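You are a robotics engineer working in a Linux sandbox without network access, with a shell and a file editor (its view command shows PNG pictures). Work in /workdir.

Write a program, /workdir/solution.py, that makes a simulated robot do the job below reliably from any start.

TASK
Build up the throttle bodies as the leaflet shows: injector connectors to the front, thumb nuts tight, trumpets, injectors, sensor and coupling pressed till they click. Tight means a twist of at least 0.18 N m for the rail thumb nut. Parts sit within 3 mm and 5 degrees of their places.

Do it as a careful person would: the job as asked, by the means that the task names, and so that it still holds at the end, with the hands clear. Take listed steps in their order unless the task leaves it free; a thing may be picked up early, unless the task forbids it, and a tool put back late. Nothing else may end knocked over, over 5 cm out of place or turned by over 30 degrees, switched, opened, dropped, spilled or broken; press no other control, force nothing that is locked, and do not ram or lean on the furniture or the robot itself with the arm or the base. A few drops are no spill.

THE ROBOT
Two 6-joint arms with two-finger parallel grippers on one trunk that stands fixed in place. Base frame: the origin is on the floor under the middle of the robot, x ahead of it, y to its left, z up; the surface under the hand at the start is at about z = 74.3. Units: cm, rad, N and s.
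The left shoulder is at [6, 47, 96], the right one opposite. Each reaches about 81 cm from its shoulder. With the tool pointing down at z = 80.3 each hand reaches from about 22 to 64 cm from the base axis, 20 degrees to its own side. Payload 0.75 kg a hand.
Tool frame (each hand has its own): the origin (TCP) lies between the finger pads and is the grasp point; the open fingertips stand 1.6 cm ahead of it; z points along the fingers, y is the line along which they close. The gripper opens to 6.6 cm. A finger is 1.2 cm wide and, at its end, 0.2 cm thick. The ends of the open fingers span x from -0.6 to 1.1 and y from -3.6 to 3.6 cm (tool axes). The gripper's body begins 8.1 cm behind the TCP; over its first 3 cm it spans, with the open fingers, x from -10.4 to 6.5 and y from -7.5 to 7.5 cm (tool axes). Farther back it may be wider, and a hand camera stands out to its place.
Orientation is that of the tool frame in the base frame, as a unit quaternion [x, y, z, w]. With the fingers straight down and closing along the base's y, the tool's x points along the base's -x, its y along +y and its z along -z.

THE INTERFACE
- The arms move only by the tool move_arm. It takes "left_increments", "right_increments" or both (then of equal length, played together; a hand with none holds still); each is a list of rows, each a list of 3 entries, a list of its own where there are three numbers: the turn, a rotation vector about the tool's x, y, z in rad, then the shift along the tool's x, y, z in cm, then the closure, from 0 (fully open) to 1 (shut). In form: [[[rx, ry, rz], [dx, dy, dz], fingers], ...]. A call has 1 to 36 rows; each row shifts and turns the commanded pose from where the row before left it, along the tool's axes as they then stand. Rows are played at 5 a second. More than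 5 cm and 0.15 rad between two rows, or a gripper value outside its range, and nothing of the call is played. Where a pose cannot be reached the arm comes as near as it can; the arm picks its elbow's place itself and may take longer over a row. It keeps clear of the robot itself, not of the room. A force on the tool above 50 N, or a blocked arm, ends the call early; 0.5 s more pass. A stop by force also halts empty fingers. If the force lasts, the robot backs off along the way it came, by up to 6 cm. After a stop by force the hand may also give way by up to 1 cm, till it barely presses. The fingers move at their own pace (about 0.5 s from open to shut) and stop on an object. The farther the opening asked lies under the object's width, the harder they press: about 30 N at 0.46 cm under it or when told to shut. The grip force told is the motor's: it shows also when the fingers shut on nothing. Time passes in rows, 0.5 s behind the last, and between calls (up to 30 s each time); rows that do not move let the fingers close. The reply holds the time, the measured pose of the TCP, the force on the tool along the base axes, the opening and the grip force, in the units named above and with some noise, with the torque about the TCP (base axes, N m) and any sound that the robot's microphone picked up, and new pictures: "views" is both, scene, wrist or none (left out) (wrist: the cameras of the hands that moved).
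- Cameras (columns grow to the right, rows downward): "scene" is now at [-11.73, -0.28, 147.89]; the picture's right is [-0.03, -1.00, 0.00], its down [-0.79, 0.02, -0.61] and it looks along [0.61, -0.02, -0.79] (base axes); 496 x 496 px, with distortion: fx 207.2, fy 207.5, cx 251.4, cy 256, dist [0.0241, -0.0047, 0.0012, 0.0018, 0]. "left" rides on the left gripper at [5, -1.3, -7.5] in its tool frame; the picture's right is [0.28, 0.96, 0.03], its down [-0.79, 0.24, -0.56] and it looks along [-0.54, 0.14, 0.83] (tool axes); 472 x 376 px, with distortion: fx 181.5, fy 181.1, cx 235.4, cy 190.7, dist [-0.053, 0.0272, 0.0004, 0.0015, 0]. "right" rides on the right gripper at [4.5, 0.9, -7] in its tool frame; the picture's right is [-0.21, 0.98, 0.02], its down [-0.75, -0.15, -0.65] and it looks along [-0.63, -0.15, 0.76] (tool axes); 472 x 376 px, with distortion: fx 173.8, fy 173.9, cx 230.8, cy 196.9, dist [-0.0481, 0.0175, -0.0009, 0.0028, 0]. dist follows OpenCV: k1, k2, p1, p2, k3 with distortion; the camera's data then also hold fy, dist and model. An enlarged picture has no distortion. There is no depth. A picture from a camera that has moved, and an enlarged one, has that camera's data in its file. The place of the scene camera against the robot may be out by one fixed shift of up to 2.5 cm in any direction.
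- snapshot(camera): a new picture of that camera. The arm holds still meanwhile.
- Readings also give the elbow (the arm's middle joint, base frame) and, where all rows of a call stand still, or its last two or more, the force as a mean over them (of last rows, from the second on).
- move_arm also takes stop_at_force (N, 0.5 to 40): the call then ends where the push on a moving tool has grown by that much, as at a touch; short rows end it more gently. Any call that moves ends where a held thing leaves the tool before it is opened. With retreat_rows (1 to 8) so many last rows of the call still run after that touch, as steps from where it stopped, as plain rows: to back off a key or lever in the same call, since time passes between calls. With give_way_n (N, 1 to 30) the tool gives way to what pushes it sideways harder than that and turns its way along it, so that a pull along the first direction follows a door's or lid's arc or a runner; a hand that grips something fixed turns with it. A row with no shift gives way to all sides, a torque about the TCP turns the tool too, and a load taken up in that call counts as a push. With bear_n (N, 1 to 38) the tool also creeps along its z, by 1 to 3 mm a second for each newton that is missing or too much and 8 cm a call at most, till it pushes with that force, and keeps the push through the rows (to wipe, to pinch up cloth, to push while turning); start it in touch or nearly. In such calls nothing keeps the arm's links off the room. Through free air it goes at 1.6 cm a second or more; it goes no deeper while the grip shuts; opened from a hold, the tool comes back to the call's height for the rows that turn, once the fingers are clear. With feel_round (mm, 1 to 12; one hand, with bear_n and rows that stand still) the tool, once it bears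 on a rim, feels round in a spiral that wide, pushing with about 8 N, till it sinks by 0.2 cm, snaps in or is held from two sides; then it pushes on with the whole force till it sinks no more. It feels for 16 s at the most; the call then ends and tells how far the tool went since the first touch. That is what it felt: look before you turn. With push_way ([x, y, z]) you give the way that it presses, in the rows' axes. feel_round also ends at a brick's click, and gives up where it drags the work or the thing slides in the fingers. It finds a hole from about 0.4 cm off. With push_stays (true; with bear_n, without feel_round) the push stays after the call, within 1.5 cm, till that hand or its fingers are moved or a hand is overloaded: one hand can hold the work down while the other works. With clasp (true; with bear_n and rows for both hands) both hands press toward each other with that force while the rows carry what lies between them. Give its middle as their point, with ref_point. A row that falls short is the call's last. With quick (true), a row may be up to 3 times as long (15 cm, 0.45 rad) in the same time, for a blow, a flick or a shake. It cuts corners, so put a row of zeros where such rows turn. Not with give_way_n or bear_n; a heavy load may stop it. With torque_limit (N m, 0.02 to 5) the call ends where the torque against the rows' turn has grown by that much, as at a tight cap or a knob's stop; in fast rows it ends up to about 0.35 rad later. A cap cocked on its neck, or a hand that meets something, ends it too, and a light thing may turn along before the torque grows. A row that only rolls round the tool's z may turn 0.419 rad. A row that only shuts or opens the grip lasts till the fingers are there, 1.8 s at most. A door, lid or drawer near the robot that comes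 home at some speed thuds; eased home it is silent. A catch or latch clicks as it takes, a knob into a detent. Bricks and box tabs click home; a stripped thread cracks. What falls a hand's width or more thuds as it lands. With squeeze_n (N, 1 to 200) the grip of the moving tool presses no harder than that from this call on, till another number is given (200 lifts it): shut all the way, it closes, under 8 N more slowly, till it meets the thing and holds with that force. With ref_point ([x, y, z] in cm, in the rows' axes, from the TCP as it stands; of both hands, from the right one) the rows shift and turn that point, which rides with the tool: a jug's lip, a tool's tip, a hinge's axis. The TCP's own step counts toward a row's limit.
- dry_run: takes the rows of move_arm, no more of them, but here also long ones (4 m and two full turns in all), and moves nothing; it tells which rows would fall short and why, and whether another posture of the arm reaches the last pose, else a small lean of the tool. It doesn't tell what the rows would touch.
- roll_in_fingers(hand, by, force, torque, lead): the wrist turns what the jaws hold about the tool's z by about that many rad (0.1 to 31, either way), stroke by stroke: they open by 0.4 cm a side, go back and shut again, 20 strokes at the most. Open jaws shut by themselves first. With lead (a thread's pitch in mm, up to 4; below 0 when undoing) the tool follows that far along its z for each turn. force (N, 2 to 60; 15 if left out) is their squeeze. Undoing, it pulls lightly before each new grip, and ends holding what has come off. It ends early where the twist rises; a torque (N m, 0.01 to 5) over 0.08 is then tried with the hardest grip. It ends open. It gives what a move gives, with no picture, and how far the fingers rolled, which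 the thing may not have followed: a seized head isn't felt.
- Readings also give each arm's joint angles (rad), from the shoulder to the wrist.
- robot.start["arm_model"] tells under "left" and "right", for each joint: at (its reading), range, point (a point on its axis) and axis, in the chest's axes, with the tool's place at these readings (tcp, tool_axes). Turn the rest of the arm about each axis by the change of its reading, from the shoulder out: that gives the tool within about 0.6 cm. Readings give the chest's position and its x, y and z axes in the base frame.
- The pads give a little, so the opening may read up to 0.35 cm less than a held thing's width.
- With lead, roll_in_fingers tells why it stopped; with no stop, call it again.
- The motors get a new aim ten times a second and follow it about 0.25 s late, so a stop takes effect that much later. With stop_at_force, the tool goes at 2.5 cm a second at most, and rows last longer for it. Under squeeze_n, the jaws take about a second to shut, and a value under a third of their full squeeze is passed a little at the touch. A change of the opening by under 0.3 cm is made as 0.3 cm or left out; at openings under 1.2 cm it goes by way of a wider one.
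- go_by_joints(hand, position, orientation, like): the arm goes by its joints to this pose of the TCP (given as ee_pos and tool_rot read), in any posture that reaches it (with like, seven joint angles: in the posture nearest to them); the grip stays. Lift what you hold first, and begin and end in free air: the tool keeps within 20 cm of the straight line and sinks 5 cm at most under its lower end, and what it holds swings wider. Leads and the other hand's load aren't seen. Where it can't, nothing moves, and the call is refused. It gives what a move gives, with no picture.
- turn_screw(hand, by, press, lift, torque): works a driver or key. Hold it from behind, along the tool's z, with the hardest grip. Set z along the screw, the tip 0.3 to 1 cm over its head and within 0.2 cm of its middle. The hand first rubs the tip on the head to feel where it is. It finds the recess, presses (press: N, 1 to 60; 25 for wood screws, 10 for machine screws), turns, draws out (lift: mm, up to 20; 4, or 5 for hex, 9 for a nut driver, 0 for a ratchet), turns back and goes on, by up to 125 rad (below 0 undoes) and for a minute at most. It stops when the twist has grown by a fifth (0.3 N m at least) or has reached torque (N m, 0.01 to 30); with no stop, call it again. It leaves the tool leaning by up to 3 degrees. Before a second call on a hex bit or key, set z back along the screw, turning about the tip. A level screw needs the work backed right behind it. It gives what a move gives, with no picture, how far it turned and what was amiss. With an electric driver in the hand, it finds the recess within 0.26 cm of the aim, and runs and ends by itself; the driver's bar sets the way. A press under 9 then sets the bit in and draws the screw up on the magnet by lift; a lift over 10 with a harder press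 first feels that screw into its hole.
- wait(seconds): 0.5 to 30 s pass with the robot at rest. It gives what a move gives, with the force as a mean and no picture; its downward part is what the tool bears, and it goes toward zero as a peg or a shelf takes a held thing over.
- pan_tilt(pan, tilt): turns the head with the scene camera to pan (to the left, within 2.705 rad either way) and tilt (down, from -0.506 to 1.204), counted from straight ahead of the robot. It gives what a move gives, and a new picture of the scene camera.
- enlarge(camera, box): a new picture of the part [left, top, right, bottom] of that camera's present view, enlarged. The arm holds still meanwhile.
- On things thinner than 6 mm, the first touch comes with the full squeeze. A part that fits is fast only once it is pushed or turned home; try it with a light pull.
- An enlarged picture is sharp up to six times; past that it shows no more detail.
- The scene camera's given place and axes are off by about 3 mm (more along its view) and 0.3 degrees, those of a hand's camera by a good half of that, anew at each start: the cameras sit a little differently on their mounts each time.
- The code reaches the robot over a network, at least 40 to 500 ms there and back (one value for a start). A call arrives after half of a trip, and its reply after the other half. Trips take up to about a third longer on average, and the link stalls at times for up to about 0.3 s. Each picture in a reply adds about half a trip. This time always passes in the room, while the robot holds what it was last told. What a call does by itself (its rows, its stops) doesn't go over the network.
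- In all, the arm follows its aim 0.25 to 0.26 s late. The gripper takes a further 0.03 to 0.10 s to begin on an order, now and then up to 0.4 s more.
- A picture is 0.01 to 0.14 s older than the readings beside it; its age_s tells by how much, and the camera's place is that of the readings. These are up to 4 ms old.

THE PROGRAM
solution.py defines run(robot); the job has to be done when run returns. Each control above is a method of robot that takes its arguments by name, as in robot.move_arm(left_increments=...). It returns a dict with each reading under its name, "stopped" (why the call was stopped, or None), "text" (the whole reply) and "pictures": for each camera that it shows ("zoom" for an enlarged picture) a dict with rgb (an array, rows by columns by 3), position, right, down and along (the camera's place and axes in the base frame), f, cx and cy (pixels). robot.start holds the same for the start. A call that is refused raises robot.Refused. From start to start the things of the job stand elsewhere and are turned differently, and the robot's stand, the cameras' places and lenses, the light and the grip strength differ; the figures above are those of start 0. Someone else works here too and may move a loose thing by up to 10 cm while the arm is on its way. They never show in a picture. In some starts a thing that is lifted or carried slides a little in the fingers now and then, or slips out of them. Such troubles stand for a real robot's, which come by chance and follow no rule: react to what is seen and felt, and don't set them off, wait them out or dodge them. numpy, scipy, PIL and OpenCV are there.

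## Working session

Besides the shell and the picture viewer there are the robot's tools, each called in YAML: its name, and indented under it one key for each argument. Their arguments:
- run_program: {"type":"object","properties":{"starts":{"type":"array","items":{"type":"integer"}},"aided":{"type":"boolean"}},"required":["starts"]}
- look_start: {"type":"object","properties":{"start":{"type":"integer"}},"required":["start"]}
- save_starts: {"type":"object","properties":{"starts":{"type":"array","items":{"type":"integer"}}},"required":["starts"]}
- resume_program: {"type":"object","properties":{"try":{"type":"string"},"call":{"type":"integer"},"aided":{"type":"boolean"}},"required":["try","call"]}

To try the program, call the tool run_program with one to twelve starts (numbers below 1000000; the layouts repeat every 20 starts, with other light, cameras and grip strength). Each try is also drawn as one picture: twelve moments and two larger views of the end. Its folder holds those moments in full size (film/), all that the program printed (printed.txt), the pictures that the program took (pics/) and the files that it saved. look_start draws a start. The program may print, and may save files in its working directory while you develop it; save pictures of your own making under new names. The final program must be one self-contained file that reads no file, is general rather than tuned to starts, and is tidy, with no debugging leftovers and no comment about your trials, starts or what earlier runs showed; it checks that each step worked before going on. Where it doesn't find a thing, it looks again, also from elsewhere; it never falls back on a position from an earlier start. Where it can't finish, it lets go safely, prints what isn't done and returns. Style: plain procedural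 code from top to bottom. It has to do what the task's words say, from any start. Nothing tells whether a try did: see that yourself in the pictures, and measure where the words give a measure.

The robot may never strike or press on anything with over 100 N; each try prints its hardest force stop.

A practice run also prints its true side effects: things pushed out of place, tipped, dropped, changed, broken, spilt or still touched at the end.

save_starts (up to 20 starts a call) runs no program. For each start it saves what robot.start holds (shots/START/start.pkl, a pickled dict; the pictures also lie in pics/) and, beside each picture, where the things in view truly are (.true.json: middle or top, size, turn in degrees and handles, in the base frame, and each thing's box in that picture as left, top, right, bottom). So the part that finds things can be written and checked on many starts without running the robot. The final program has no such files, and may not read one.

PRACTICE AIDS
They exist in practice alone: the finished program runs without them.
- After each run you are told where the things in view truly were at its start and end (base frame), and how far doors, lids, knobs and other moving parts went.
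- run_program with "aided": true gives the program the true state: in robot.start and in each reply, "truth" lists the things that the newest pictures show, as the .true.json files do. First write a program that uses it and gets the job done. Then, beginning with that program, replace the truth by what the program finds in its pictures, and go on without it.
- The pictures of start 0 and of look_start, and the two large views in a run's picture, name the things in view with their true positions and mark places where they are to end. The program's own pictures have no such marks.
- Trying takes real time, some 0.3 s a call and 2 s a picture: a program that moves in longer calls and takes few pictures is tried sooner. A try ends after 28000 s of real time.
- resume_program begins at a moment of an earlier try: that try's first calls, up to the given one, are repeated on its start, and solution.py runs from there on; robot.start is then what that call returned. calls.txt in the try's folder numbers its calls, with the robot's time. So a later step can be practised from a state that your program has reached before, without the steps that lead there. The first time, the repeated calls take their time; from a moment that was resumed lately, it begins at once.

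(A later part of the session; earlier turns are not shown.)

run_program:
  starts: [367,371,373,374,375,376,377,378,379,380,389,391]

```text
start 367: the program ran to its end; ended at 2072 s after 1097 calls; force stops 0; side effects: none; picture: runs/078_start367/film.png
truly, at the start (base frame, cm): trumpet seal ring middle [35.6, -10.6, 74.4]; trumpet seal ring middle [63.6, -43.7, 74.4]; trumpet seal ring middle [27.8, -26.7, 74.4]; fuel rail middle [33.6, 14.2, 75.6], turned 86.0 degrees; short intake trumpet middle [41.0, -62.5, 76.0], turned -38.0 degrees; green injector middle [57.3, 18.4, 77.2], turned -91.0 degrees; long intake trumpet middle [50.8, -45.6, 77.0], turned 66.0 degrees; green injector middle [57.3, 13.8, 77.2], turned -91.0 degrees; short intake trumpet middle [58.9, -33.7, 76.0], turned 135.0 degrees; green injector middle [57.2, 9.2, 77.2], turned -91.0 degrees; air pressure sensor middle [57.9, 22.9, 76.7], turned -91.0 degrees; fuel coupling middle [50.9, 8.4, 75.7], turned 117.0 degrees; rail thumb nut middle [41.5, 11.6, 74.8], turned -161.0 degrees; rail thumb nut middle [47.5, 18.5, 74.8], turned 113.0 degrees; throttle body bank middle [50.0, -12.7, 79.0], turned -139.0 degrees
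truly, at the end (base frame, cm): trumpet seal ring middle [33.4, 2.3, 80.3]; trumpet seal ring middle [33.0, -4.9, 80.3]; trumpet seal ring middle [32.3, -12.2, 80.3]; fuel rail middle [27.6, -4.6, 82.1], turned -94.0 degrees; short intake trumpet middle [33.3, 2.2, 82.6], turned 49.0 degrees; green injector middle [26.6, -11.8, 78.9], turned -92.0 degrees; long intake trumpet middle [32.9, -5.0, 83.7], turned 132.0 degrees; green injector middle [27.1, -4.6, 78.9], turned -93.0 degrees; short intake trumpet middle [32.5, -12.2, 82.6], turned -167.0 degrees; green injector middle [27.5, 2.6, 78.9], turned -92.0 degrees; air pressure sensor middle [34.4, 7.5, 78.4], turned -153.0 degrees; fuel coupling middle [27.6, -4.6, 84.1], turned 32.0 degrees; rail thumb nut middle [28.3, 6.3, 83.1], turned 85.0 degrees; rail thumb nut middle [26.9, -15.6, 83.1], turned 110.0 degrees
done 1097 real 2165 cpu 112

start 371: the program ran to its end; ended at 1866 s after 1071 calls; force stops 0; side effects: none; picture: runs/078_start371/film.png
truly, at the start (base frame, cm): trumpet seal ring middle [40.4, -21.1, 73.6]; trumpet seal ring middle [64.4, -48.3, 73.6]; trumpet seal ring middle [70.4, -25.7, 73.6]; fuel rail middle [38.4, 16.6, 74.8], turned -73.0 degrees; short intake trumpet middle [45.1, -54.6, 75.2], turned 51.0 degrees; green injector middle [58.9, 26.0, 76.4], turned -90.0 degrees; long intake trumpet middle [61.1, -28.9, 76.2], turned -48.0 degrees; green injector middle [58.8, 21.6, 76.4], turned -90.0 degrees; short intake trumpet middle [54.9, -42.9, 75.2], turned 100.0 degrees; green injector middle [58.8, 17.2, 76.4], turned -90.0 degrees; air pressure sensor middle [59.4, 30.5, 75.8], turned -90.0 degrees; fuel coupling middle [44.2, 15.3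, 74.9], turned 95.0 degrees; rail thumb nut middle [53.9, 23.4, 74.0], turned 108.0 degrees; rail thumb nut middle [50.5, 29.2, 74.0], turned 52.0 degrees; throttle body bank middle [52.1, -6.3, 78.1], turned -91.0 degrees
truly, at the end (base frame, cm): trumpet seal ring middle [32.5, 3.2, 79.4]; trumpet seal ring middle [32.5, -4.1, 79.4]; trumpet seal ring middle [32.6, -11.0, 79.4]; fuel rail middle [27.3, -4.1, 81.1], turned -90.0 degrees; short intake trumpet middle [32.5, -11.0, 81.7], turned 141.0 degrees; green injector middle [26.8, -11.0, 78.0], turned -91.0 degrees; long intake trumpet middle [32.5, -4.0, 82.7], turned -19.0 degrees; green injector middle [26.8, -4.0, 78.0], turned -91.0 degrees; short intake trumpet middle [32.5, 3.0, 81.7], turned 171.0 degrees; air pressure sensor middle [33.3, 8.2, 77.5], turned 60.0 degrees; fuel coupling middle [27.3, -4.1, 83.0], turned 41.0 degrees; rail thumb nut middle [27.4, 6.7, 82.1], turned 147.0 degrees; rail thumb nut middle [27.3, -14.7, 82.1], turned 140.0 degrees
done 1071 real 2022 cpu 127

start 373: the program ran to its end; ended at 2181 s after 1060 calls; force stops 0; side effects: none; picture: runs/078_start373/film.png
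truly, at the start (base frame, cm): trumpet seal ring middle [28.7, -21.1, 73.8]; trumpet seal ring middle [34.3, -13.5, 73.8]; trumpet seal ring middle [40.2, -62.4, 73.8]; fuel rail middle [65.2, -9.4, 74.9], turned 45.0 degrees; short intake trumpet middle [61.0, -55.6, 75.3], turned 97.0 degrees; green injector middle [59.1, 17.8, 76.5], turned -97.0 degrees; long intake trumpet middle [53.9, -38.8, 76.3], turned 78.0 degrees; green injector middle [58.5, 13.4, 76.5], turned -97.0 degrees; short intake trumpet middle [55.2, -50.0, 75.3], turned 87.0 degrees; green injector middle [58.0, 9.0, 76.5], turned -97.0 degrees; air pressure sensor middle [60.1, 22.1, 76.0], turned -97.0 degrees; fuel coupling middle [32.5, 1.2, 75.0], turned 72.0 degrees; rail thumb nut middle [41.7, 14.3, 74.2], turned 160.0 degrees; rail thumb nut middle [50.8, 26.4, 74.2], turned 88.0 degrees; throttle body bank middle [48.8, -12.4, 78.3], turned -100.0 degrees
truly, at the end (base frame, cm): trumpet seal ring middle [32.5, 2.7, 79.5]; trumpet seal ring middle [32.5, -4.6, 79.5]; trumpet seal ring middle [32.5, -11.3, 79.5]; fuel rail middle [27.4, -4.5, 81.2], turned 90.0 degrees; short intake trumpet middle [32.6, 2.6, 81.8], turned 161.0 degrees; green injector middle [26.8, -11.5, 78.2], turned -90.0 degrees; long intake trumpet middle [32.6, -4.5, 82.8], turned 109.0 degrees; green injector middle [26.9, -4.4, 78.2], turned -94.0 degrees; short intake trumpet middle [32.5, -11.5, 81.8], turned 146.0 degrees; green injector middle [26.9, 2.6, 78.2], turned -90.0 degrees; air pressure sensor middle [33.4, 7.8, 77.6], turned -128.0 degrees; fuel coupling middle [27.4, -4.5, 83.2], turned 84.0 degrees; rail thumb nut middle [27.3, -15.2, 82.3], turned 29.0 degrees; rail thumb nut middle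 [27.4, 6.3, 82.3], turned -147.0 degrees
done 1060 real 2233 cpu 112

start 374: the program ran to its end; ended at 2310 s after 1122 calls; force stops 0; side effects: none; picture: runs/078_start374/film.png
truly, at the start (base frame, cm): trumpet seal ring middle [34.0, -19.8, 74.0]; trumpet seal ring middle [62.2, -51.9, 74.0]; trumpet seal ring middle [73.7, -43.1, 74.0]; fuel rail middle [54.3, 26.8, 75.2], turned -90.0 degrees; short intake trumpet middle [52.5, -53.2, 75.6], turned 90.0 degrees; green injector middle [62.9, 22.9, 76.8], turned -89.0 degrees; long intake trumpet middle [62.2, -43.7, 76.7], turned -17.0 degrees; green injector middle [62.9, 18.2, 76.8], turned -89.0 degrees; short intake trumpet middle [56.3, -34.1, 75.6], turned 106.0 degrees; green injector middle [63.0, 13.5, 76.8], turned -89.0 degrees; air pressure sensor middle [63.4, 27.6, 76.3], turned -89.0 degrees; fuel coupling middle [42.0, 4.2, 75.3], turned 91.0 degrees; rail thumb nut middle [38.0, 15.9, 74.3], turned 53.0 degrees; rail thumb nut middle [38.5, 22.7, 74.3], turned 81.0 degrees; throttle body bank middle [57.3, -10.5, 78.7], turned -100.0 degrees
truly, at the end (base frame, cm): trumpet seal ring middle [33.5, 2.6, 80.0]; trumpet seal ring middle [33.6, -5.1, 80.0]; trumpet seal ring middle [33.6, -12.3, 80.0]; fuel rail middle [28.0, -4.9, 81.8], turned -90.0 degrees; short intake trumpet middle [33.6, 2.5, 82.5], turned 151.0 degrees; green injector middle [27.5, -12.4, 78.6], turned -87.0 degrees; long intake trumpet middle [33.6, -5.0, 83.5], turned -1.0 degrees; short intake trumpet middle [33.5, -12.4, 82.5], turned 168.0 degrees; air pressure sensor middle [34.4, 8.0, 78.0], turned -120.0 degrees; fuel coupling middle [28.0, -4.9, 83.9], turned 35.0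 degrees; rail thumb nut middle [28.0, -16.3, 83.0], turned -166.0 degrees; rail thumb nut middle [28.1, 6.4, 83.0], turned 168.0 degrees
done 1122 real 2373 cpu 147

start 375: the program ran to its end; ended at 1721 s after 1020 calls; force stops 0; side effects: none; picture: runs/078_start375/film.png
truly, at the start (base frame, cm): trumpet seal ring middle [30.8, -3.3, 74.6]; trumpet seal ring middle [54.2, -26.4, 74.6]; trumpet seal ring middle [52.7, -47.2, 74.6]; fuel rail middle [59.9, 11.9, 75.8], turned -80.0 degrees; short intake trumpet middle [65.6, -38.4, 76.1], turned 103.0 degrees; green injector middle [52.8, 37.8, 77.4], turned -84.0 degrees; long intake trumpet middle [64.6, -26.0, 77.2], turned 95.0 degrees; green injector middle [53.3, 33.4, 77.4], turned -84.0 degrees; short intake trumpet middle [50.7, -18.2, 76.1], turned 111.0 degrees; green injector middle [53.8, 28.9, 77.4], turned -84.0 degrees; air pressure sensor middle [52.9, 42.3, 76.8], turned -84.0 degrees; fuel coupling middle [33.0, 26.6, 75.9], turned 76.0 degrees; rail thumb nut middle [44.5, 28.3, 75.0], turned -133.0 degrees; rail thumb nut middle [33.0, 40.4, 75.0], turned 114.0 degrees; throttle body bank middle [49.3, 5.2, 79.1], turned -64.0 degrees
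truly, at the end (base frame, cm): trumpet seal ring middle [32.1, 2.9, 80.4]; trumpet seal ring middle [33.0, -11.6, 80.4]; fuel rail middle [27.4, -4.6, 82.1], turned -87.0 degrees; short intake trumpet middle [33.0, -11.4, 82.7], turned 165.0 degrees; long intake trumpet middle [32.6, -4.3, 83.7], turned 128.0 degrees; green injector middle [26.9, -4.7, 79.0], turned -86.0 degrees; short intake trumpet middle [32.2, 2.8, 82.7], turned 145.0 degrees; green injector middle [27.3, -11.7, 79.0], turned -87.0 degrees; air pressure sensor middle [32.6, 8.0, 78.5], turned 132.0 degrees; fuel coupling middle [27.4, -4.6, 84.1], turned 47.0 degrees; rail thumb nut middle [26.8, 6.2, 83.4], turned 177.0 degrees; rail thumb nut middle [28.0, -15.4, 83.2], turned 117.0 degrees
done 1020 real 2011 cpu 122

start 376: the program ran to its end; ended at 2280 s after 1196 calls; force stops 0; side effects: none; picture: runs/078_start376/film.png
truly, at the start (base frame, cm): trumpet seal ring middle [37.6, -25.0, 74.7]; trumpet seal ring middle [70.0, -24.6, 74.7]; trumpet seal ring middle [45.0, -19.9, 74.7]; fuel rail middle [41.1, 10.5, 75.9], turned -62.0 degrees; short intake trumpet middle [67.4, -14.7, 76.3], turned -75.0 degrees; green injector middle [64.4, 38.1, 77.6], turned -91.0 degrees; long intake trumpet middle [58.4, -32.4, 77.4], turned 117.0 degrees; green injector middle [64.3, 33.4, 77.6], turned -91.0 degrees; short intake trumpet middle [57.3, -22.1, 76.3], turned 120.0 degrees; green injector middle [64.3, 28.8, 77.6], turned -91.0 degrees; air pressure sensor middle [65.0, 42.7, 77.0], turned -91.0 degrees; fuel coupling middle [59.8, 28.9, 76.0], turned 120.0 degrees; rail thumb nut middle [56.6, 24.3, 75.1], turned 95.0 degrees; rail thumb nut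 middle [48.3, 33.0, 75.1], turned -132.0 degrees; throttle body bank middle [57.7, 5.4, 79.4], turned -60.0 degrees
truly, at the end (base frame, cm): trumpet seal ring middle [33.7, 2.8, 80.7]; trumpet seal ring middle [33.4, -11.7, 80.7]; trumpet seal ring middle [33.6, -4.6, 80.7]; fuel rail middle [28.2, -4.5, 82.5], turned -91.0 degrees; short intake trumpet middle [33.5, 2.7, 83.1], turned 15.0 degrees; green injector middle [27.6, -11.9, 79.3], turned -89.0 degrees; long intake trumpet middle [33.5, -4.6, 84.1], turned 180.0 degrees; green injector middle [27.6, -4.6, 79.3], turned -91.0 degrees; short intake trumpet middle [33.5, -11.9, 83.1], turned 149.0 degrees; green injector middle [27.6, 2.7, 79.3], turned -89.0 degrees; air pressure sensor middle [34.3, 8.1, 78.7], turned -152.0 degrees; fuel coupling middle [28.2, -4.5, 84.5], turned 60.0 degrees; rail thumb nut middle [28.1, -15.7, 83.6], turned 153.0 degrees; rail thumb nut middle [28.2, 6.6, 83.6], turned -60.0 degrees
done 1196 real 2306 cpu 141

start 377: the program ran to its end; ended at 1861 s after 944 calls; force stops 0; side effects: none; picture: runs/078_start377/film.png
truly, at the start (base frame, cm): trumpet seal ring middle [40.7, -26.8, 74.4]; trumpet seal ring middle [66.3, -11.2, 74.4]; trumpet seal ring middle [67.1, -21.3, 74.4]; fuel rail middle [52.1, 30.8, 75.7], turned 100.0 degrees; short intake trumpet middle [69.4, -46.8, 76.1], turned -37.0 degrees; green injector middle [58.0, 29.5, 77.3], turned -85.0 degrees; long intake trumpet middle [58.6, -22.7, 77.1], turned -49.0 degrees; green injector middle [58.4, 24.9, 77.3], turned -85.0 degrees; short intake trumpet middle [59.4, -34.6, 76.1], turned 111.0 degrees; green injector middle [58.8, 20.2, 77.3], turned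 -85.0 degrees; air pressure sensor middle [58.2, 34.2, 76.7], turned -85.0 degrees; fuel coupling middle [38.9, 10.0, 75.8], turned 79.0 degrees; rail thumb nut middle [35.6, 22.7, 74.8], turned 74.0 degrees; rail thumb nut middle [47.6, 21.0, 74.8], turned 82.0 degrees; throttle body bank middle [54.2, -4.5, 79.2], turned -116.0 degrees
truly, at the end (base frame, cm): trumpet seal ring middle [34.4, 2.5, 80.5]; trumpet seal ring middle [33.4, -12.2, 80.5]; trumpet seal ring middle [33.8, -4.8, 80.5]; fuel rail middle [28.3, -4.7, 82.3], turned 86.0 degrees; short intake trumpet middle [33.3, -12.3, 82.9], turned 17.0 degrees; green injector middle [28.4, 2.8, 79.1], turned -94.0 degrees; long intake trumpet middle [33.8, -4.9, 83.9], turned 5.0 degrees; green injector middle [27.9, -4.5, 79.1], turned -94.0 degrees; short intake trumpet middle [34.3, 2.4, 82.9], turned 168.0 degrees; green injector middle [27.4, -11.9, 79.1], turned -92.0 degrees; air pressure sensor middle [35.5, 7.8, 78.5], turned -118.0 degrees; fuel coupling middle [28.3, -4.6, 84.4], turned 33.0 degrees; rail thumb nut middle [27.6, -15.8, 83.4], turned 160.0 degrees; rail thumb nut middle [29.2, 6.7, 83.4], turned 123.0 degrees
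done 944 real 1921 cpu 95

start 378: the program ran to its end; ended at 1775 s after 985 calls; force stops 0; side effects: none; picture: runs/078_start378/film.png
truly, at the start (base frame, cm): trumpet seal ring middle [36.2, -4.8, 73.6]; trumpet seal ring middle [31.4, -38.0, 73.6]; trumpet seal ring middle [68.7, -22.9, 73.6]; fuel rail middle [32.9, 37.2, 74.8], turned -180.0 degrees; short intake trumpet middle [59.7, -36.3, 75.2], turned 104.0 degrees; green injector middle [54.9, 27.4, 76.5], turned -84.0 degrees; long intake trumpet middle [56.3, -51.1, 76.3], turned 95.0 degrees; green injector middle [55.4, 22.6, 76.5], turned -84.0 degrees; short intake trumpet middle [54.6, -28.5, 75.2], turned -63.0 degrees; green injector middle [55.9, 17.8, 76.5], turned -84.0 degrees; air pressure sensor middle [55.0, 32.2, 75.9], turned -84.0 degrees; fuel coupling middle [40.7, 29.9, 74.1], turned 44.0 degrees; rail thumb nut middle [34.6, 15.2, 74.0], turned 48.0 degrees; rail thumb nut middle [44.6, 13.6, 74.0], turned 116.0 degrees; throttle body bank middle [52.6, -5.7, 78.4], turned -61.0 degrees
truly, at the end (base frame, cm): trumpet seal ring middle [33.6, 3.3, 79.8]; trumpet seal ring middle [33.6, -4.2, 79.8]; trumpet seal ring middle [33.7, -11.9, 79.8]; fuel rail middle [28.0, -4.5, 81.6], turned 90.0 degrees; short intake trumpet middle [33.5, 3.2, 82.2], turned 163.0 degrees; green injector middle [27.3, 3.2, 78.3], turned -90.0 degrees; long intake trumpet middle [33.5, -4.3, 83.3], turned 153.0 degrees; green injector middle [27.4, -4.4, 78.3], turned -88.0 degrees; short intake trumpet middle [33.6, -11.9, 82.2], turned 0.0 degrees; green injector middle [27.4, -12.0, 78.3], turned -90.0 degrees; air pressure sensor middle [34.2, 8.8, 77.7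], turned 126.0 degrees; fuel coupling middle [28.0, -4.5, 83.7], turned 30.0 degrees; rail thumb nut middle [27.9, 7.2, 82.7], turned -109.0 degrees; rail thumb nut middle [28.0, -16.0, 82.7], turned 5.0 degrees
done 985 real 1940 cpu 119

start 379: the program ran to its end; ended at 1970 s after 974 calls; force stops 0; side effects: none; picture: runs/078_start379/film.png
truly, at the start (base frame, cm): trumpet seal ring middle [38.2, 3.2, 74.2]; trumpet seal ring middle [25.1, -23.7, 74.2]; trumpet seal ring middle [52.4, -43.6, 74.2]; fuel rail middle [44.5, 45.9, 75.4], turned 8.0 degrees; short intake trumpet middle [62.1, -50.0, 75.8], turned -93.0 degrees; green injector middle [55.6, 31.0, 77.1], turned -88.0 degrees; long intake trumpet middle [52.2, -26.9, 76.9], turned 14.0 degrees; green injector middle [55.7, 26.3, 77.1], turned -88.0 degrees; short intake trumpet middle [49.9, -36.3, 75.8], turned 93.0 degrees; green injector middle [55.9, 21.5, 77.1], turned -88.0 degrees; air pressure sensor middle [55.1, 38.5, 76.5], turned -86.0 degrees; fuel coupling middle [35.9, 19.2, 74.7], turned 78.0 degrees; rail thumb nut middle [42.7, 22.7, 74.6], turned 105.0 degrees; rail thumb nut middle [49.7, 23.7, 74.6], turned 136.0 degrees; throttle body bank middle [48.8, -1.2, 79.0], turned -107.0 degrees
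truly, at the end (base frame, cm): trumpet seal ring middle [33.4, 3.2, 80.3]; trumpet seal ring middle [33.3, -4.3, 80.3]; trumpet seal ring middle [33.5, -11.9, 80.3]; fuel rail middle [27.8, -4.6, 82.1], turned -89.0 degrees; short intake trumpet middle [33.3, 3.1, 82.8], turned -33.0 degrees; green injector middle [27.2, 3.0, 78.9], turned -88.0 degrees; long intake trumpet middle [33.4, -4.4, 83.9], turned 45.0 degrees; green injector middle [27.3, -4.5, 78.9], turned -88.0 degrees; short intake trumpet middle [33.5, -12.0, 82.8], turned 154.0 degrees; green injector middle [27.4, -12.0, 78.9], turned -90.0 degrees; air pressure sensor middle [34.0, 8.7, 78.3], turned -88.0 degrees; fuel coupling middle [27.8, -4.6, 84.3], turned 31.0 degrees; rail thumb nut middle [27.7, 7.0, 83.3], turned -142.0 degrees; rail thumb nut middle [27.9, -16.0, 83.3], turned -96.0 degrees
done 974 real 2008 cpu 103

start 380: the program ran to its end; ended at 1921 s after 1079 calls; force stops 0; side effects: none; picture: runs/078_start380/film.png
truly, at the start (base frame, cm): trumpet seal ring middle [40.7, 5.3, 74.6]; trumpet seal ring middle [24.9, -37.9, 74.6]; trumpet seal ring middle [32.3, -4.1, 74.6]; fuel rail middle [56.9, 43.4, 75.9], turned 64.0 degrees; short intake trumpet middle [62.2, -26.8, 76.3], turned -129.0 degrees; green injector middle [63.2, 29.1, 77.5], turned -96.0 degrees; long intake trumpet middle [63.3, -36.7, 77.3], turned 50.0 degrees; green injector middle [62.7, 24.4, 77.5], turned -96.0 degrees; short intake trumpet middle [51.6, -32.9, 76.3], turned 64.0 degrees; green injector middle [62.2, 19.7, 77.5], turned -96.0 degrees; air pressure sensor middle [64.2, 33.8, 76.9], turned -96.0 degrees; fuel coupling middle [42.2, 16.5, 76.0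], turned 89.0 degrees; rail thumb nut middle [54.9, 24.4, 75.0], turned 119.0 degrees; rail thumb nut middle [45.1, 25.2, 75.0], turned 102.0 degrees; throttle body bank middle [53.4, -1.1, 79.4], turned -125.0 degrees
truly, at the end (base frame, cm): trumpet seal ring middle [33.8, -5.6, 80.8]; trumpet seal ring middle [33.6, -12.8, 80.8]; trumpet seal ring middle [33.9, 2.0, 80.8]; fuel rail middle [28.2, -5.4, 82.6], turned -91.0 degrees; short intake trumpet middle [33.7, -13.0, 83.2], turned -107.0 degrees; green injector middle [27.6, -12.9, 79.3], turned -85.0 degrees; long intake trumpet middle [33.8, -5.4, 84.3], turned 89.0 degrees; green injector middle [27.7, -5.3, 79.3], turned -92.0 degrees; short intake trumpet middle [34.0, 2.1, 83.2], turned 109.0 degrees; green injector middle [27.9, 2.2, 79.3], turned -94.0 degrees; air pressure sensor middle [34.9, 7.6, 78.7], turned -156.0 degrees; fuel coupling middle [28.2, -5.4, 84.7], turned 42.0 degrees; rail thumb nut middle [28.0, -16.8, 83.7], turned -66.0 degrees; rail thumb nut middle [28.5, 6.2, 83.7], turned -56.0 degrees
done 1079 real 2064 cpu 111

start 389: the program ran to its end; ended at 2228 s after 1185 calls; force stops 0; side effects: none; picture: runs/078_start389/film.png
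truly, at the start (base frame, cm): trumpet seal ring middle [34.9, -39.7, 74.8]; trumpet seal ring middle [71.0, -38.0, 74.8]; trumpet seal ring middle [44.9, -17.4, 74.8]; fuel rail middle [54.2, 25.3, 75.9], turned -93.0 degrees; short intake trumpet middle [58.1, -52.8, 76.3], turned 37.0 degrees; green injector middle [66.2, 25.3, 77.5], turned -94.0 degrees; long intake trumpet middle [62.3, -27.2, 77.3], turned 105.0 degrees; green injector middle [65.9, 20.9, 77.5], turned -94.0 degrees; short intake trumpet middle [58.8, -36.4, 76.3], turned 71.0 degrees; green injector middle [65.6, 16.4, 77.5], turned -94.0 degrees; air pressure sensor middle [67.1, 29.8, 77.0], turned -94.0 degrees; fuel coupling middle [39.5, 9.6, 76.0], turned 82.0 degrees; rail thumb nut middle [43.1, 24.6, 75.2], turned 135.0 degrees; rail thumb nut middle [49.3, 15.8, 75.2], turned -11.0 degrees; throttle body bank middle [57.1, -6.3, 79.3], turned -46.0 degrees
truly, at the end (base frame, cm): trumpet seal ring middle [33.5, -3.6, 80.6]; trumpet seal ring middle [33.7, -10.7, 80.6]; trumpet seal ring middle [33.1, 3.6, 80.6]; fuel rail middle [28.1, -3.8, 82.3], turned -88.0 degrees; short intake trumpet middle [33.1, 3.5, 82.9], turned 97.0 degrees; green injector middle [27.8, -10.9, 79.2], turned -87.0 degrees; long intake trumpet middle [33.3, -3.6, 83.9], turned 131.0 degrees; short intake trumpet middle [33.6, -10.7, 82.9], turned 132.0 degrees; air pressure sensor middle [33.7, 8.7, 78.7], turned 157.0 degrees; fuel coupling middle [28.1, -3.8, 84.3], turned 26.0 degrees; rail thumb nut middle [27.7, 7.1, 83.4], turned 3.0 degrees; rail thumb nut middle [28.5, -14.6, 83.4], turned -96.0 degrees
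done 1185 real 2380 cpu 256

start 391: the program ran to its end; ended at 1818 s after 1035 calls; force stops 0; side effects: none; picture: runs/078_start391/film.png
truly, at the start (base frame, cm): trumpet seal ring middle [40.4, -21.1, 73.6]; trumpet seal ring middle [64.4, -48.4, 73.6]; trumpet seal ring middle [70.4, -25.7, 73.6]; fuel rail middle [38.5, 16.6, 74.8], turned -73.0 degrees; short intake trumpet middle [45.1, -54.7, 75.2], turned 51.0 degrees; green injector middle [58.9, 26.0, 76.4], turned -90.0 degrees; long intake trumpet middle [61.1, -29.0, 76.2], turned -48.0 degrees; green injector middle [58.8, 21.6, 76.4], turned -90.0 degrees; short intake trumpet middle [54.8, -43.0, 75.2], turned 100.0 degrees; green injector middle [58.8, 17.2, 76.4], turned -90.0 degrees; air pressure sensor middle [59.4, 30.5, 75.8], turned -90.0 degrees; fuel coupling middle [44.2, 15.3, 74.9], turned 95.0 degrees; rail thumb nut middle [53.9, 23.4, 74.0], turned 108.0 degrees; rail thumb nut middle [50.5, 29.2, 74.0], turned 52.0 degrees; throttle body bank middle [52.1, -6.3, 78.1], turned -91.0 degrees
truly, at the end (base frame, cm): trumpet seal ring middle [32.6, 3.3, 79.4]; trumpet seal ring middle [32.7, -3.8, 79.4]; trumpet seal ring middle [32.7, -10.9, 79.4]; fuel rail middle [27.5, -3.9, 81.1], turned -90.0 degrees; short intake trumpet middle [32.5, -10.9, 81.7], turned 142.0 degrees; long intake trumpet middle [32.6, -3.8, 82.7], turned -20.0 degrees; green injector middle [26.8, -10.8, 78.0], turned -89.0 degrees; short intake trumpet middle [32.6, 3.2, 81.7], turned 161.0 degrees; green injector middle [27.0, 3.2, 78.0], turned -91.0 degrees; air pressure sensor middle [33.4, 8.3, 77.5], turned -29.0 degrees; fuel coupling middle [27.5, -3.9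, 83.1], turned 71.0 degrees; rail thumb nut middle [27.3, -14.5, 82.1], turned 115.0 degrees; rail thumb nut middle [27.5, 6.9, 82.1], turned 111.0 degrees
done 1035 real 1968 cpu 106
```

```bash
cd /workdir; for s in 367 371 373 374 375 376 377 378 379 380 389 391; do echo == $s; grep -E 'PRINT' runs/078_start$s/trace.txt | cut -c1-160 | head -12; done
```

```text
== 367
96 PRINT Trying again: the coupling does not lie as it did
== 371
374 PRINT Trying again: a move was stopped: out of reach
699 PRINT Trying again: the coupling does not lie as it did
== 373
1014 PRINT Trying again: the short trumpet does not lie as it did
== 374
90 PRINT Trying again: the coupling does not lie as it did
== 375
732 PRINT Trying again: the coupling does not lie as it did
== 376
613 PRINT Trying again: the fingers missed the nut
== 377
== 378
== 379
== 380
318 PRINT Trying again: a move was stopped: stopped in row 3 (right hand): the held thing left the tool; the commanded pose is now the measured one
332 PRINT The injector has clicked home 5 degrees askew and cannot be pulled off.
488 PRINT Trying again: the rail does not lie as it did
== 389
339 PRINT Trying again: the sensor does not go onto its seat
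== 391
368 PRINT Trying again: a move was stopped: out of reach
454 PRINT Trying again: the rail does not lie as it did
```

```bash
cd /workdir; cat src/i_fit.py
```

```text
# ---------------------------------------------------------------- work on mounted parts

# Per part: the height above its foot at which the fingertips work on it, and their opening on the way there.
HOLDS = {'sensor': (3.55, 2.6), 'injector': (4.72, 2.4), 'rail': (4, 3), 'nut': (0.9, 3.8), 'coupling': (2.55, 2.4),
         'short trumpet': (4.0, 0.7), 'long trumpet': (6.2, 0.7)}


def hover(hand, pose):
    """Holds a hand open above a pose over the bank, with the other hand out of the way."""
    park(HANDS[hand == 'left'])
    job.arms[hand].closure = 1 - 5.5 / OPEN
    travel(hand, backed_off(hand, pose, 4.5 * UP))
    see_bank(hand)


def inspect(part, seat):
    """Holds the handier hand over a mounted part and sees how it sits; gives that hand and how it is to point."""
    (height, gap), spot, tree = HOLDS[part.kind], (job.bank.pose @ seat)[:3, 3], surroundings(part)
    tips = shift(*spot + height * job.scale * UP)
    options = [(hand, pointing(bearing(spot - SHOULDERS[hand]), lean * DEG, spin * DEG) @ shift(*-FINGERTIP))
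               for hand, lean, spin in product(HANDS, range(0, 41, 8), (0, -40, 40, -80, 80))]
    costs = [posture_cost(hand, tips @ axes, gap, tree, {}) + 20 * (1 + axes[2, 2]) + norm(spot - SHOULDERS[hand]) / 99
             for hand, axes in options]
    if min(costs) == np.inf:
        raise Trouble(f'no hand reaches the {part.kind}')
    hand, axes = options[np.argmin(costs)]
    hover(hand, tips @ axes)
    picture, home = close_up(hand, part, 1.2), job.bank.pose @ seat
    guesses = [frame(part.pose[:3, :3], apply(home, rise * UP)) for rise in (1.6, 0.8, 0)] + [part.pose]
    if part.kind == 'rail':
        guesses = [home @ shift(z=2.3 * abs(perch)) @ turn(y=6 * DEG * perch) for perch in (0, 1, -1)] + [part.pose]
    pose, score = match(picture, part.kind, guesses, 0.6, [0.07, 0.07, 0.7, 0.04, 0.04, 0.15])
    if score > SURE - 0.07:
        part.pose, part.seat = pose, inverse(job.bank.pose) @ pose
    elif not job.fastened:
        forget(part)
        raise Trouble(f'the {part.kind} is not on its seat')
    return hand, axes


def face_front(hand, injector, seat):
    """Grips an injector in its socket, turns it to face the front and tells whether it does.

    The grip is light at first, since a jolt may make the injector click, and then it turns no more.
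    """
    spread = [0.2, 0.2, 0.3, 0.04, 0.04, 0.15]
    for squeeze in (4, 20):
        set_fingers(hand, 0, squeeze)
        error = 0.0
        for look in range(4):
            guesses = [injector.pose @ turn(z=-share * error) for share in (1, 0.5, 0)]
            injector.pose, score = match(close_up(hand, injector, 1.2), 'injector', guesses, 0.6, spread)
            error = bearing((inverse(job.bank.pose @ seat) @ injector.pose)[:, 0])
            if abs(error) < 1.2 * DEG or job.fastened or look == 3:
                break
            roll_wrist(hand, error)
    return abs(error) < 2.5 * DEG and score > SURE - 0.07 and finger_gap(hand) > 0.3


def push_home(hand, axes, part, seat):
    """Presses a part home by its stem; a trumpet, which slides in a grip from outside, with fingers spread in it."""
    (height, gap), hollow = HOLDS[part.kind], 'trumpet' in part.kind
    tips = shift(*apply(part.pose, (height - 2.1 * hollow) * job.scale * UP))
    job.arms[hand].closure = 1 - gap * job.scale / OPEN
    settle(hand, shift(z=1.5 + hollow) @ tips @ axes, within=0.1, slack=0.3)
    settle(hand, tips @ axes, within=0.1)
    if part.kind != 'injector':
        set_fingers(hand, 2.6 * job.scale * hollow)
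    if part.kind != 'injector' or face_front(hand, part, seat):
        strain(hand, 1.5)
        job.efforts += 1
    draw_off(hand, gap)


def ease_rail(rail, seat):
    """Nudges each end of the rail, the higher first, across its stud in case it is perched there, and pushes it down.

    Tells whether both ends are then felt to lie on their posts.
    """
    job.efforts, heights = job.efforts + 1, []
    for hand, x in sorted(zip(HANDS, sorted(STUD_X)), key=lambda pair: pair[1] * rail.seat[0, 2]):
        end, top = (seat @ shift(*np.array(point) * job.scale) for point in ((x, 0, 4.7), (0.82 * x, 0, 2)))
        ways = [pointing(way, lean) @ shift(*-FINGERTIP) for way, lean in product((0, np.pi), (0, 0.2, 0.4))]
        axes = min(ways, key=lambda way: posture_cost(hand, job.bank.pose @ end @ way, 4.5, surroundings(rail), {}))
        hover(hand, job.bank.pose @ end @ axes)
        for side in (0.35, -0.35):
            settle(hand, job.bank.pose @ end @ shift(y=side) @ axes, within=0.15, slack=0.2)
            set_fingers(hand, PARTS['rail'].width * job.scale + 0.15)
            set_fingers(hand, 4.5)
        settle(hand, shift(z=4.6) @ job.bank.pose @ top @ axes, within=0.25, slack=0.3)
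        set_fingers(hand, 0.4)
        height = lower(hand, job.bank.pose @ top, axes, -1)
        if height > 0.5:
            strain(hand, height - 0.3, 24)
            height = lower(hand, job.bank.pose @ top, axes, -1)
        heights.append(height)
        draw_off(hand, 0.4)
    return np.abs(heights).max() < 0.7


def over_neck(hand, seat, spin=0.0):
    """The tool's pose that has the wrist's axis in line with a neck and the fingertips level with its rim."""
    rim = apply(job.bank.pose @ seat, NECK * job.scale * UP)
    return shift(*rim) @ pointing(bearing(rim - SHOULDERS[hand]), 0, spin) @ shift(z=-FINGERTIP[2])


def neck_hands(seat):
    """The hands that reach a neck from straight above."""
    hands = [hand for hand in HANDS if reachable(hand, shift(z=1) @ over_neck(hand, seat))]
    if not hands:
        raise Trouble('no hand reaches the neck')
    return hands


def sweep_ring(hand, pose):
    """Works a ring over its neck as a tyre lever would: the fingertips go round on the rim inside it."""
    settle(hand, shift(z=0.35) @ pose, within=0.1)
    set_fingers(hand, 3.3 * job.scale)
    lower(hand, pose, np.eye(4), -0.2)
    relax(hand)
    for angle in (-2.4, 2.4, 0):
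        roll_wrist(hand, angle - read_joints(hand)[5], step=0.3)
    draw_off(hand, 2.2)


def place_ring(hand, seat):
    """Brings the held ring onto its neck."""
    ring = job.arms[hand].load
    travel(hand, backed_off(hand, over_neck(hand, seat), 2 * UP))
    see_bank(hand)
    see_load(hand)
    ring.seat = seat @ shift(z=NECK * job.scale)
    settle(hand, shift(z=1) @ over_neck(hand, seat), within=0.15, slack=0.3)
    sweep_ring(hand, over_neck(hand, seat))


def centre_ring(hand, offset, seat):
    """Reaches into a ring that lies askew on its neck, draws it to the middle and works it over the rim."""
    pose = over_neck(hand, seat)
    inside = shift(*np.clip(offset, -1.5, 1.5)) @ pose
    job.arms[hand].closure = 1 - PARTS['ring'].opening / OPEN
    glide(hand, backed_off(hand, inside, 3 * UP))
    settle(hand, shift(z=1.6) @ inside, within=0.2, slack=0.3)
    settle(hand, shift(z=0.55) @ inside, within=0.3)
    sweep_ring(hand, pose)


def check_ring(ring, seat):
    """Tells whether a ring lies round its neck and clear of the rim. One that lies askew is worked on again."""
    hand = nearest_hand(centre_of(ring), neck_hands(seat))
    hover(hand, shift(z=1) @ over_neck(hand, seat))
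    rim = apply(job.bank.pose @ seat, NECK * job.scale * UP)
    points = (np.vstack([rim] + rubber(zoom(hand, rim, 4.5), rim)) - rim)[:, :2]
    radii = norm(points, axis=1) / job.scale
    if np.sum(abs(radii - 1.65) < 0.15) > 15:
        centre_ring(hand, (points[radii < 4].min(0) + points[radii < 4].max(0)) / 2, seat)
        return False
    if np.sum(abs(radii - 2.3) < 0.4) < 150:
        forget(ring)
        raise Trouble('the ring is not on its neck')
    return True


def tighten(hand, seat):
    """Runs a nut down its stud stroke by stroke, and tells whether the twist has risen to well over 0.18 N m."""
    spot = apply(job.bank.pose @ seat, HOLDS['nut'][0] * UP)
    pose = shift(*spot) @ pointing(bearing(spot - SHOULDERS[hand]), 0, -2.5) @ shift(z=-FINGERTIP[2])
    if not reachable(hand, pose):
        raise Trouble('no hand reaches the nut from straight above')
    job.arms[hand].closure = 1 - HOLDS['nut'][1] / OPEN
    follow(hand, [joints_for(hand, backed_off(hand, pose, 3.5 * UP))])
    settle(hand, shift(z=2.2) @ pose, np.zeros(3), within=0.15, slack=0.3)
    settle(hand, pose, np.zeros(3), within=0.1)
    running, gain = [], 0.0
    for _ in range(14):
        set_fingers(hand, 0)
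        try:
            roll_wrist(hand, 2.2 - read_joints(hand)[5], step=0.25, torque_limit=0.12)
            running.append(twist(hand))
        except Trouble:
            if 'torque' not in str(job.reply['stopped']):
                raise
            for _ in range(12):
                gain = max(gain, twist(hand) - np.median(running[:5] or [0.07]))
                if gain > 0.28 or read_joints(hand)[5] > HIGHEST[5] - 0.1:
                    break
                roll_wrist(hand, 0.05)
            roll_wrist(hand, -0.04)
        set_fingers(hand, HOLDS['nut'][1])
        if gain > 0.28:
            break
        roll_wrist(hand, -2.5 - read_joints(hand)[5])
    glide(hand, shift(z=4) @ tool_pose(hand))
    anchor(hand)
    return gain > 0.2


# ---------------------------------------------------------------- drawing the bank within reach

WORK_SPOT = np.array([25.5, -4.5])  # from the point between the shoulders


def bank_path(delay):
    """Poses from the bank's place to the work spot; with a delay it comes forward before it goes aside and turns."""
    goal = shift(*(shoulder('left') + shoulder('right'))[:2] / 2 + WORK_SPOT, job.table) @ turn(z=-np.pi / 2)
    step = step_of(goal @ inverse(job.bank.pose), job.bank.pose[:3, 3])
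    count = int((norm(step[:3]) + 12 * abs(step[5])) * (1 + delay / 2) / 0.8) + 2
    return [nudge(step * np.r_[share, [share ** (1 + delay)] * 5], job.bank.pose[:3, 3]) @ job.bank.pose
            for share in np.linspace(0, 1, count)]


def first_leg(path):
    """A long way is cut into legs, between which the hands take hold afresh."""
    return path[:int(len(path) / np.ceil(len(path) / 26))]


def swept_by(path):
    """The points of the table that the bank's plate passes over."""
    plate = np.array(list(product(np.linspace(-15, 15, 31), np.linspace(-6, 6, 13), [0]))) * job.scale
    return np.vstack([apply(pose, plate)[:, :2] for pose in path])


def post_grips(hand, path, *left_out):
    """The tool poses in which a hand holds its post of the bank all along a path, closing along the pull; or None."""
    post = np.array([-np.sign(SHOULDERS[hand][1]) * STUD_X[0], RAIL_Y, 5.4]) * job.scale
    tree, best = surroundings(*left_out), (np.inf, None)
    first, pull = bearing(apply(path[0], post) - SHOULDERS[hand]), unit(apply(path[-1], post) - apply(path[0], post))
    for offset, lean in product(range(-90, 91, 10), range(0, 57, 8)):
        axes = pointing(first + offset * DEG, lean * DEG)
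        poses = [shift(*apply(pose, post)) @ axes @ shift(x=-0.2) for pose in path]
        cost = posture_cost(hand, poses[0], 3.4, tree, {}) + 4 - 4 * (axes[:3, 1] @ pull) ** 2 - 3 * axes[2, 2]
        free = deck_room(hand, apply(poses[-1], hand_shape(3.8).cloud)) > 1.5
        if cost < best[0] and free and all(reachable(hand, pose) for pose in poses):
            best = cost, poses
    return best[1]


def slide_bank(delay):
    """Slides the bank over the table by its two posts."""
    grasps_of = {hand: inverse(job.bank.pose) @ post_grips(hand, first_leg(bank_path(delay)))[0] for hand in HANDS}
    for hand, grasp in grasps_of.items():
        job.arms[hand].closure = 1 - 3.4 / OPEN
        travel(hand, backed_off(hand, job.bank.pose @ grasp, 4 * UP))
        see_bank(hand)
        settle(hand, job.bank.pose @ grasp, within=0.12, slack=0.4)
        set_fingers(hand, 0)
        if abs(finger_gap(hand) - 1.3) > 0.4:
            raise Trouble("the fingers missed the bank's post")
    move_bank(level(job.bank.pose))
    path, rows = first_leg(bank_path(delay)), {}
    for hand in HANDS:
        tool = tool_pose(hand)
        poses = [frame(tool[:3, :3], (pose @ inverse(path[0]) @ tool)[:3, 3]) for pose in path[1:]]
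        rows[hand] = rows_for(hand, aims_for(hand, [joints_for(hand, pose) for pose in poses]), 4)
    play(rows)
    relax(*HANDS)
    left, right = (tool_pose(hand)[:2, 3] for hand in HANDS)
    move_bank(shift(*(left + right) / 2, job.table) @ turn(z=bearing(right - left)) @ shift(y=-RAIL_Y * job.scale))
    job.shaken = True
    for hand in HANDS:
        job.arms[hand].offsets = []
        set_fingers(hand, 3.8)
        glide(hand, shift(z=7) @ tool_pose(hand))


def slide_plan():
    """A way to slide the bank past the rack: its delay, the points swept and the parts that lie in the way."""
    loose = loose_parts()
    for delay in (0, 1, 3):
        path = bank_path(delay)
        lane, end = cKDTree(swept_by(path[3:])), cKDTree(swept_by(path[-1:]))
        grips = {hand: post_grips(hand, first_leg(path)) or post_grips(hand, first_leg(path), *loose) for hand in HANDS}
        if not all(grips.values()):
            continue
        blockers = []
        for thing in loose + things_of('rack'):
            cloud = apply(thing.pose, shape_of(thing.kind).cloud[::10])
            room = min(clearance(hand, pose, 3.8, cKDTree(cloud)) for hand in HANDS for pose in grips[hand][::3])
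            if room < 0.5 or distance(lane, cloud[:, :2]) < 1.2 or distance(end, cloud[:, :2], 4) < 3.5:
                blockers.append(thing)
        if all(thing.kind != 'rack' for thing in blockers):
            hands = [apply(pose, hand_shape(3.8).cloud) for hand in HANDS for pose in grips[hand][::3]]
            return delay, [swept_by(path)] + [cloud[cloud[:, 2] < job.table + 8, :2] for cloud in hands], blockers
    raise Trouble('the bank cannot be drawn nearer')
```

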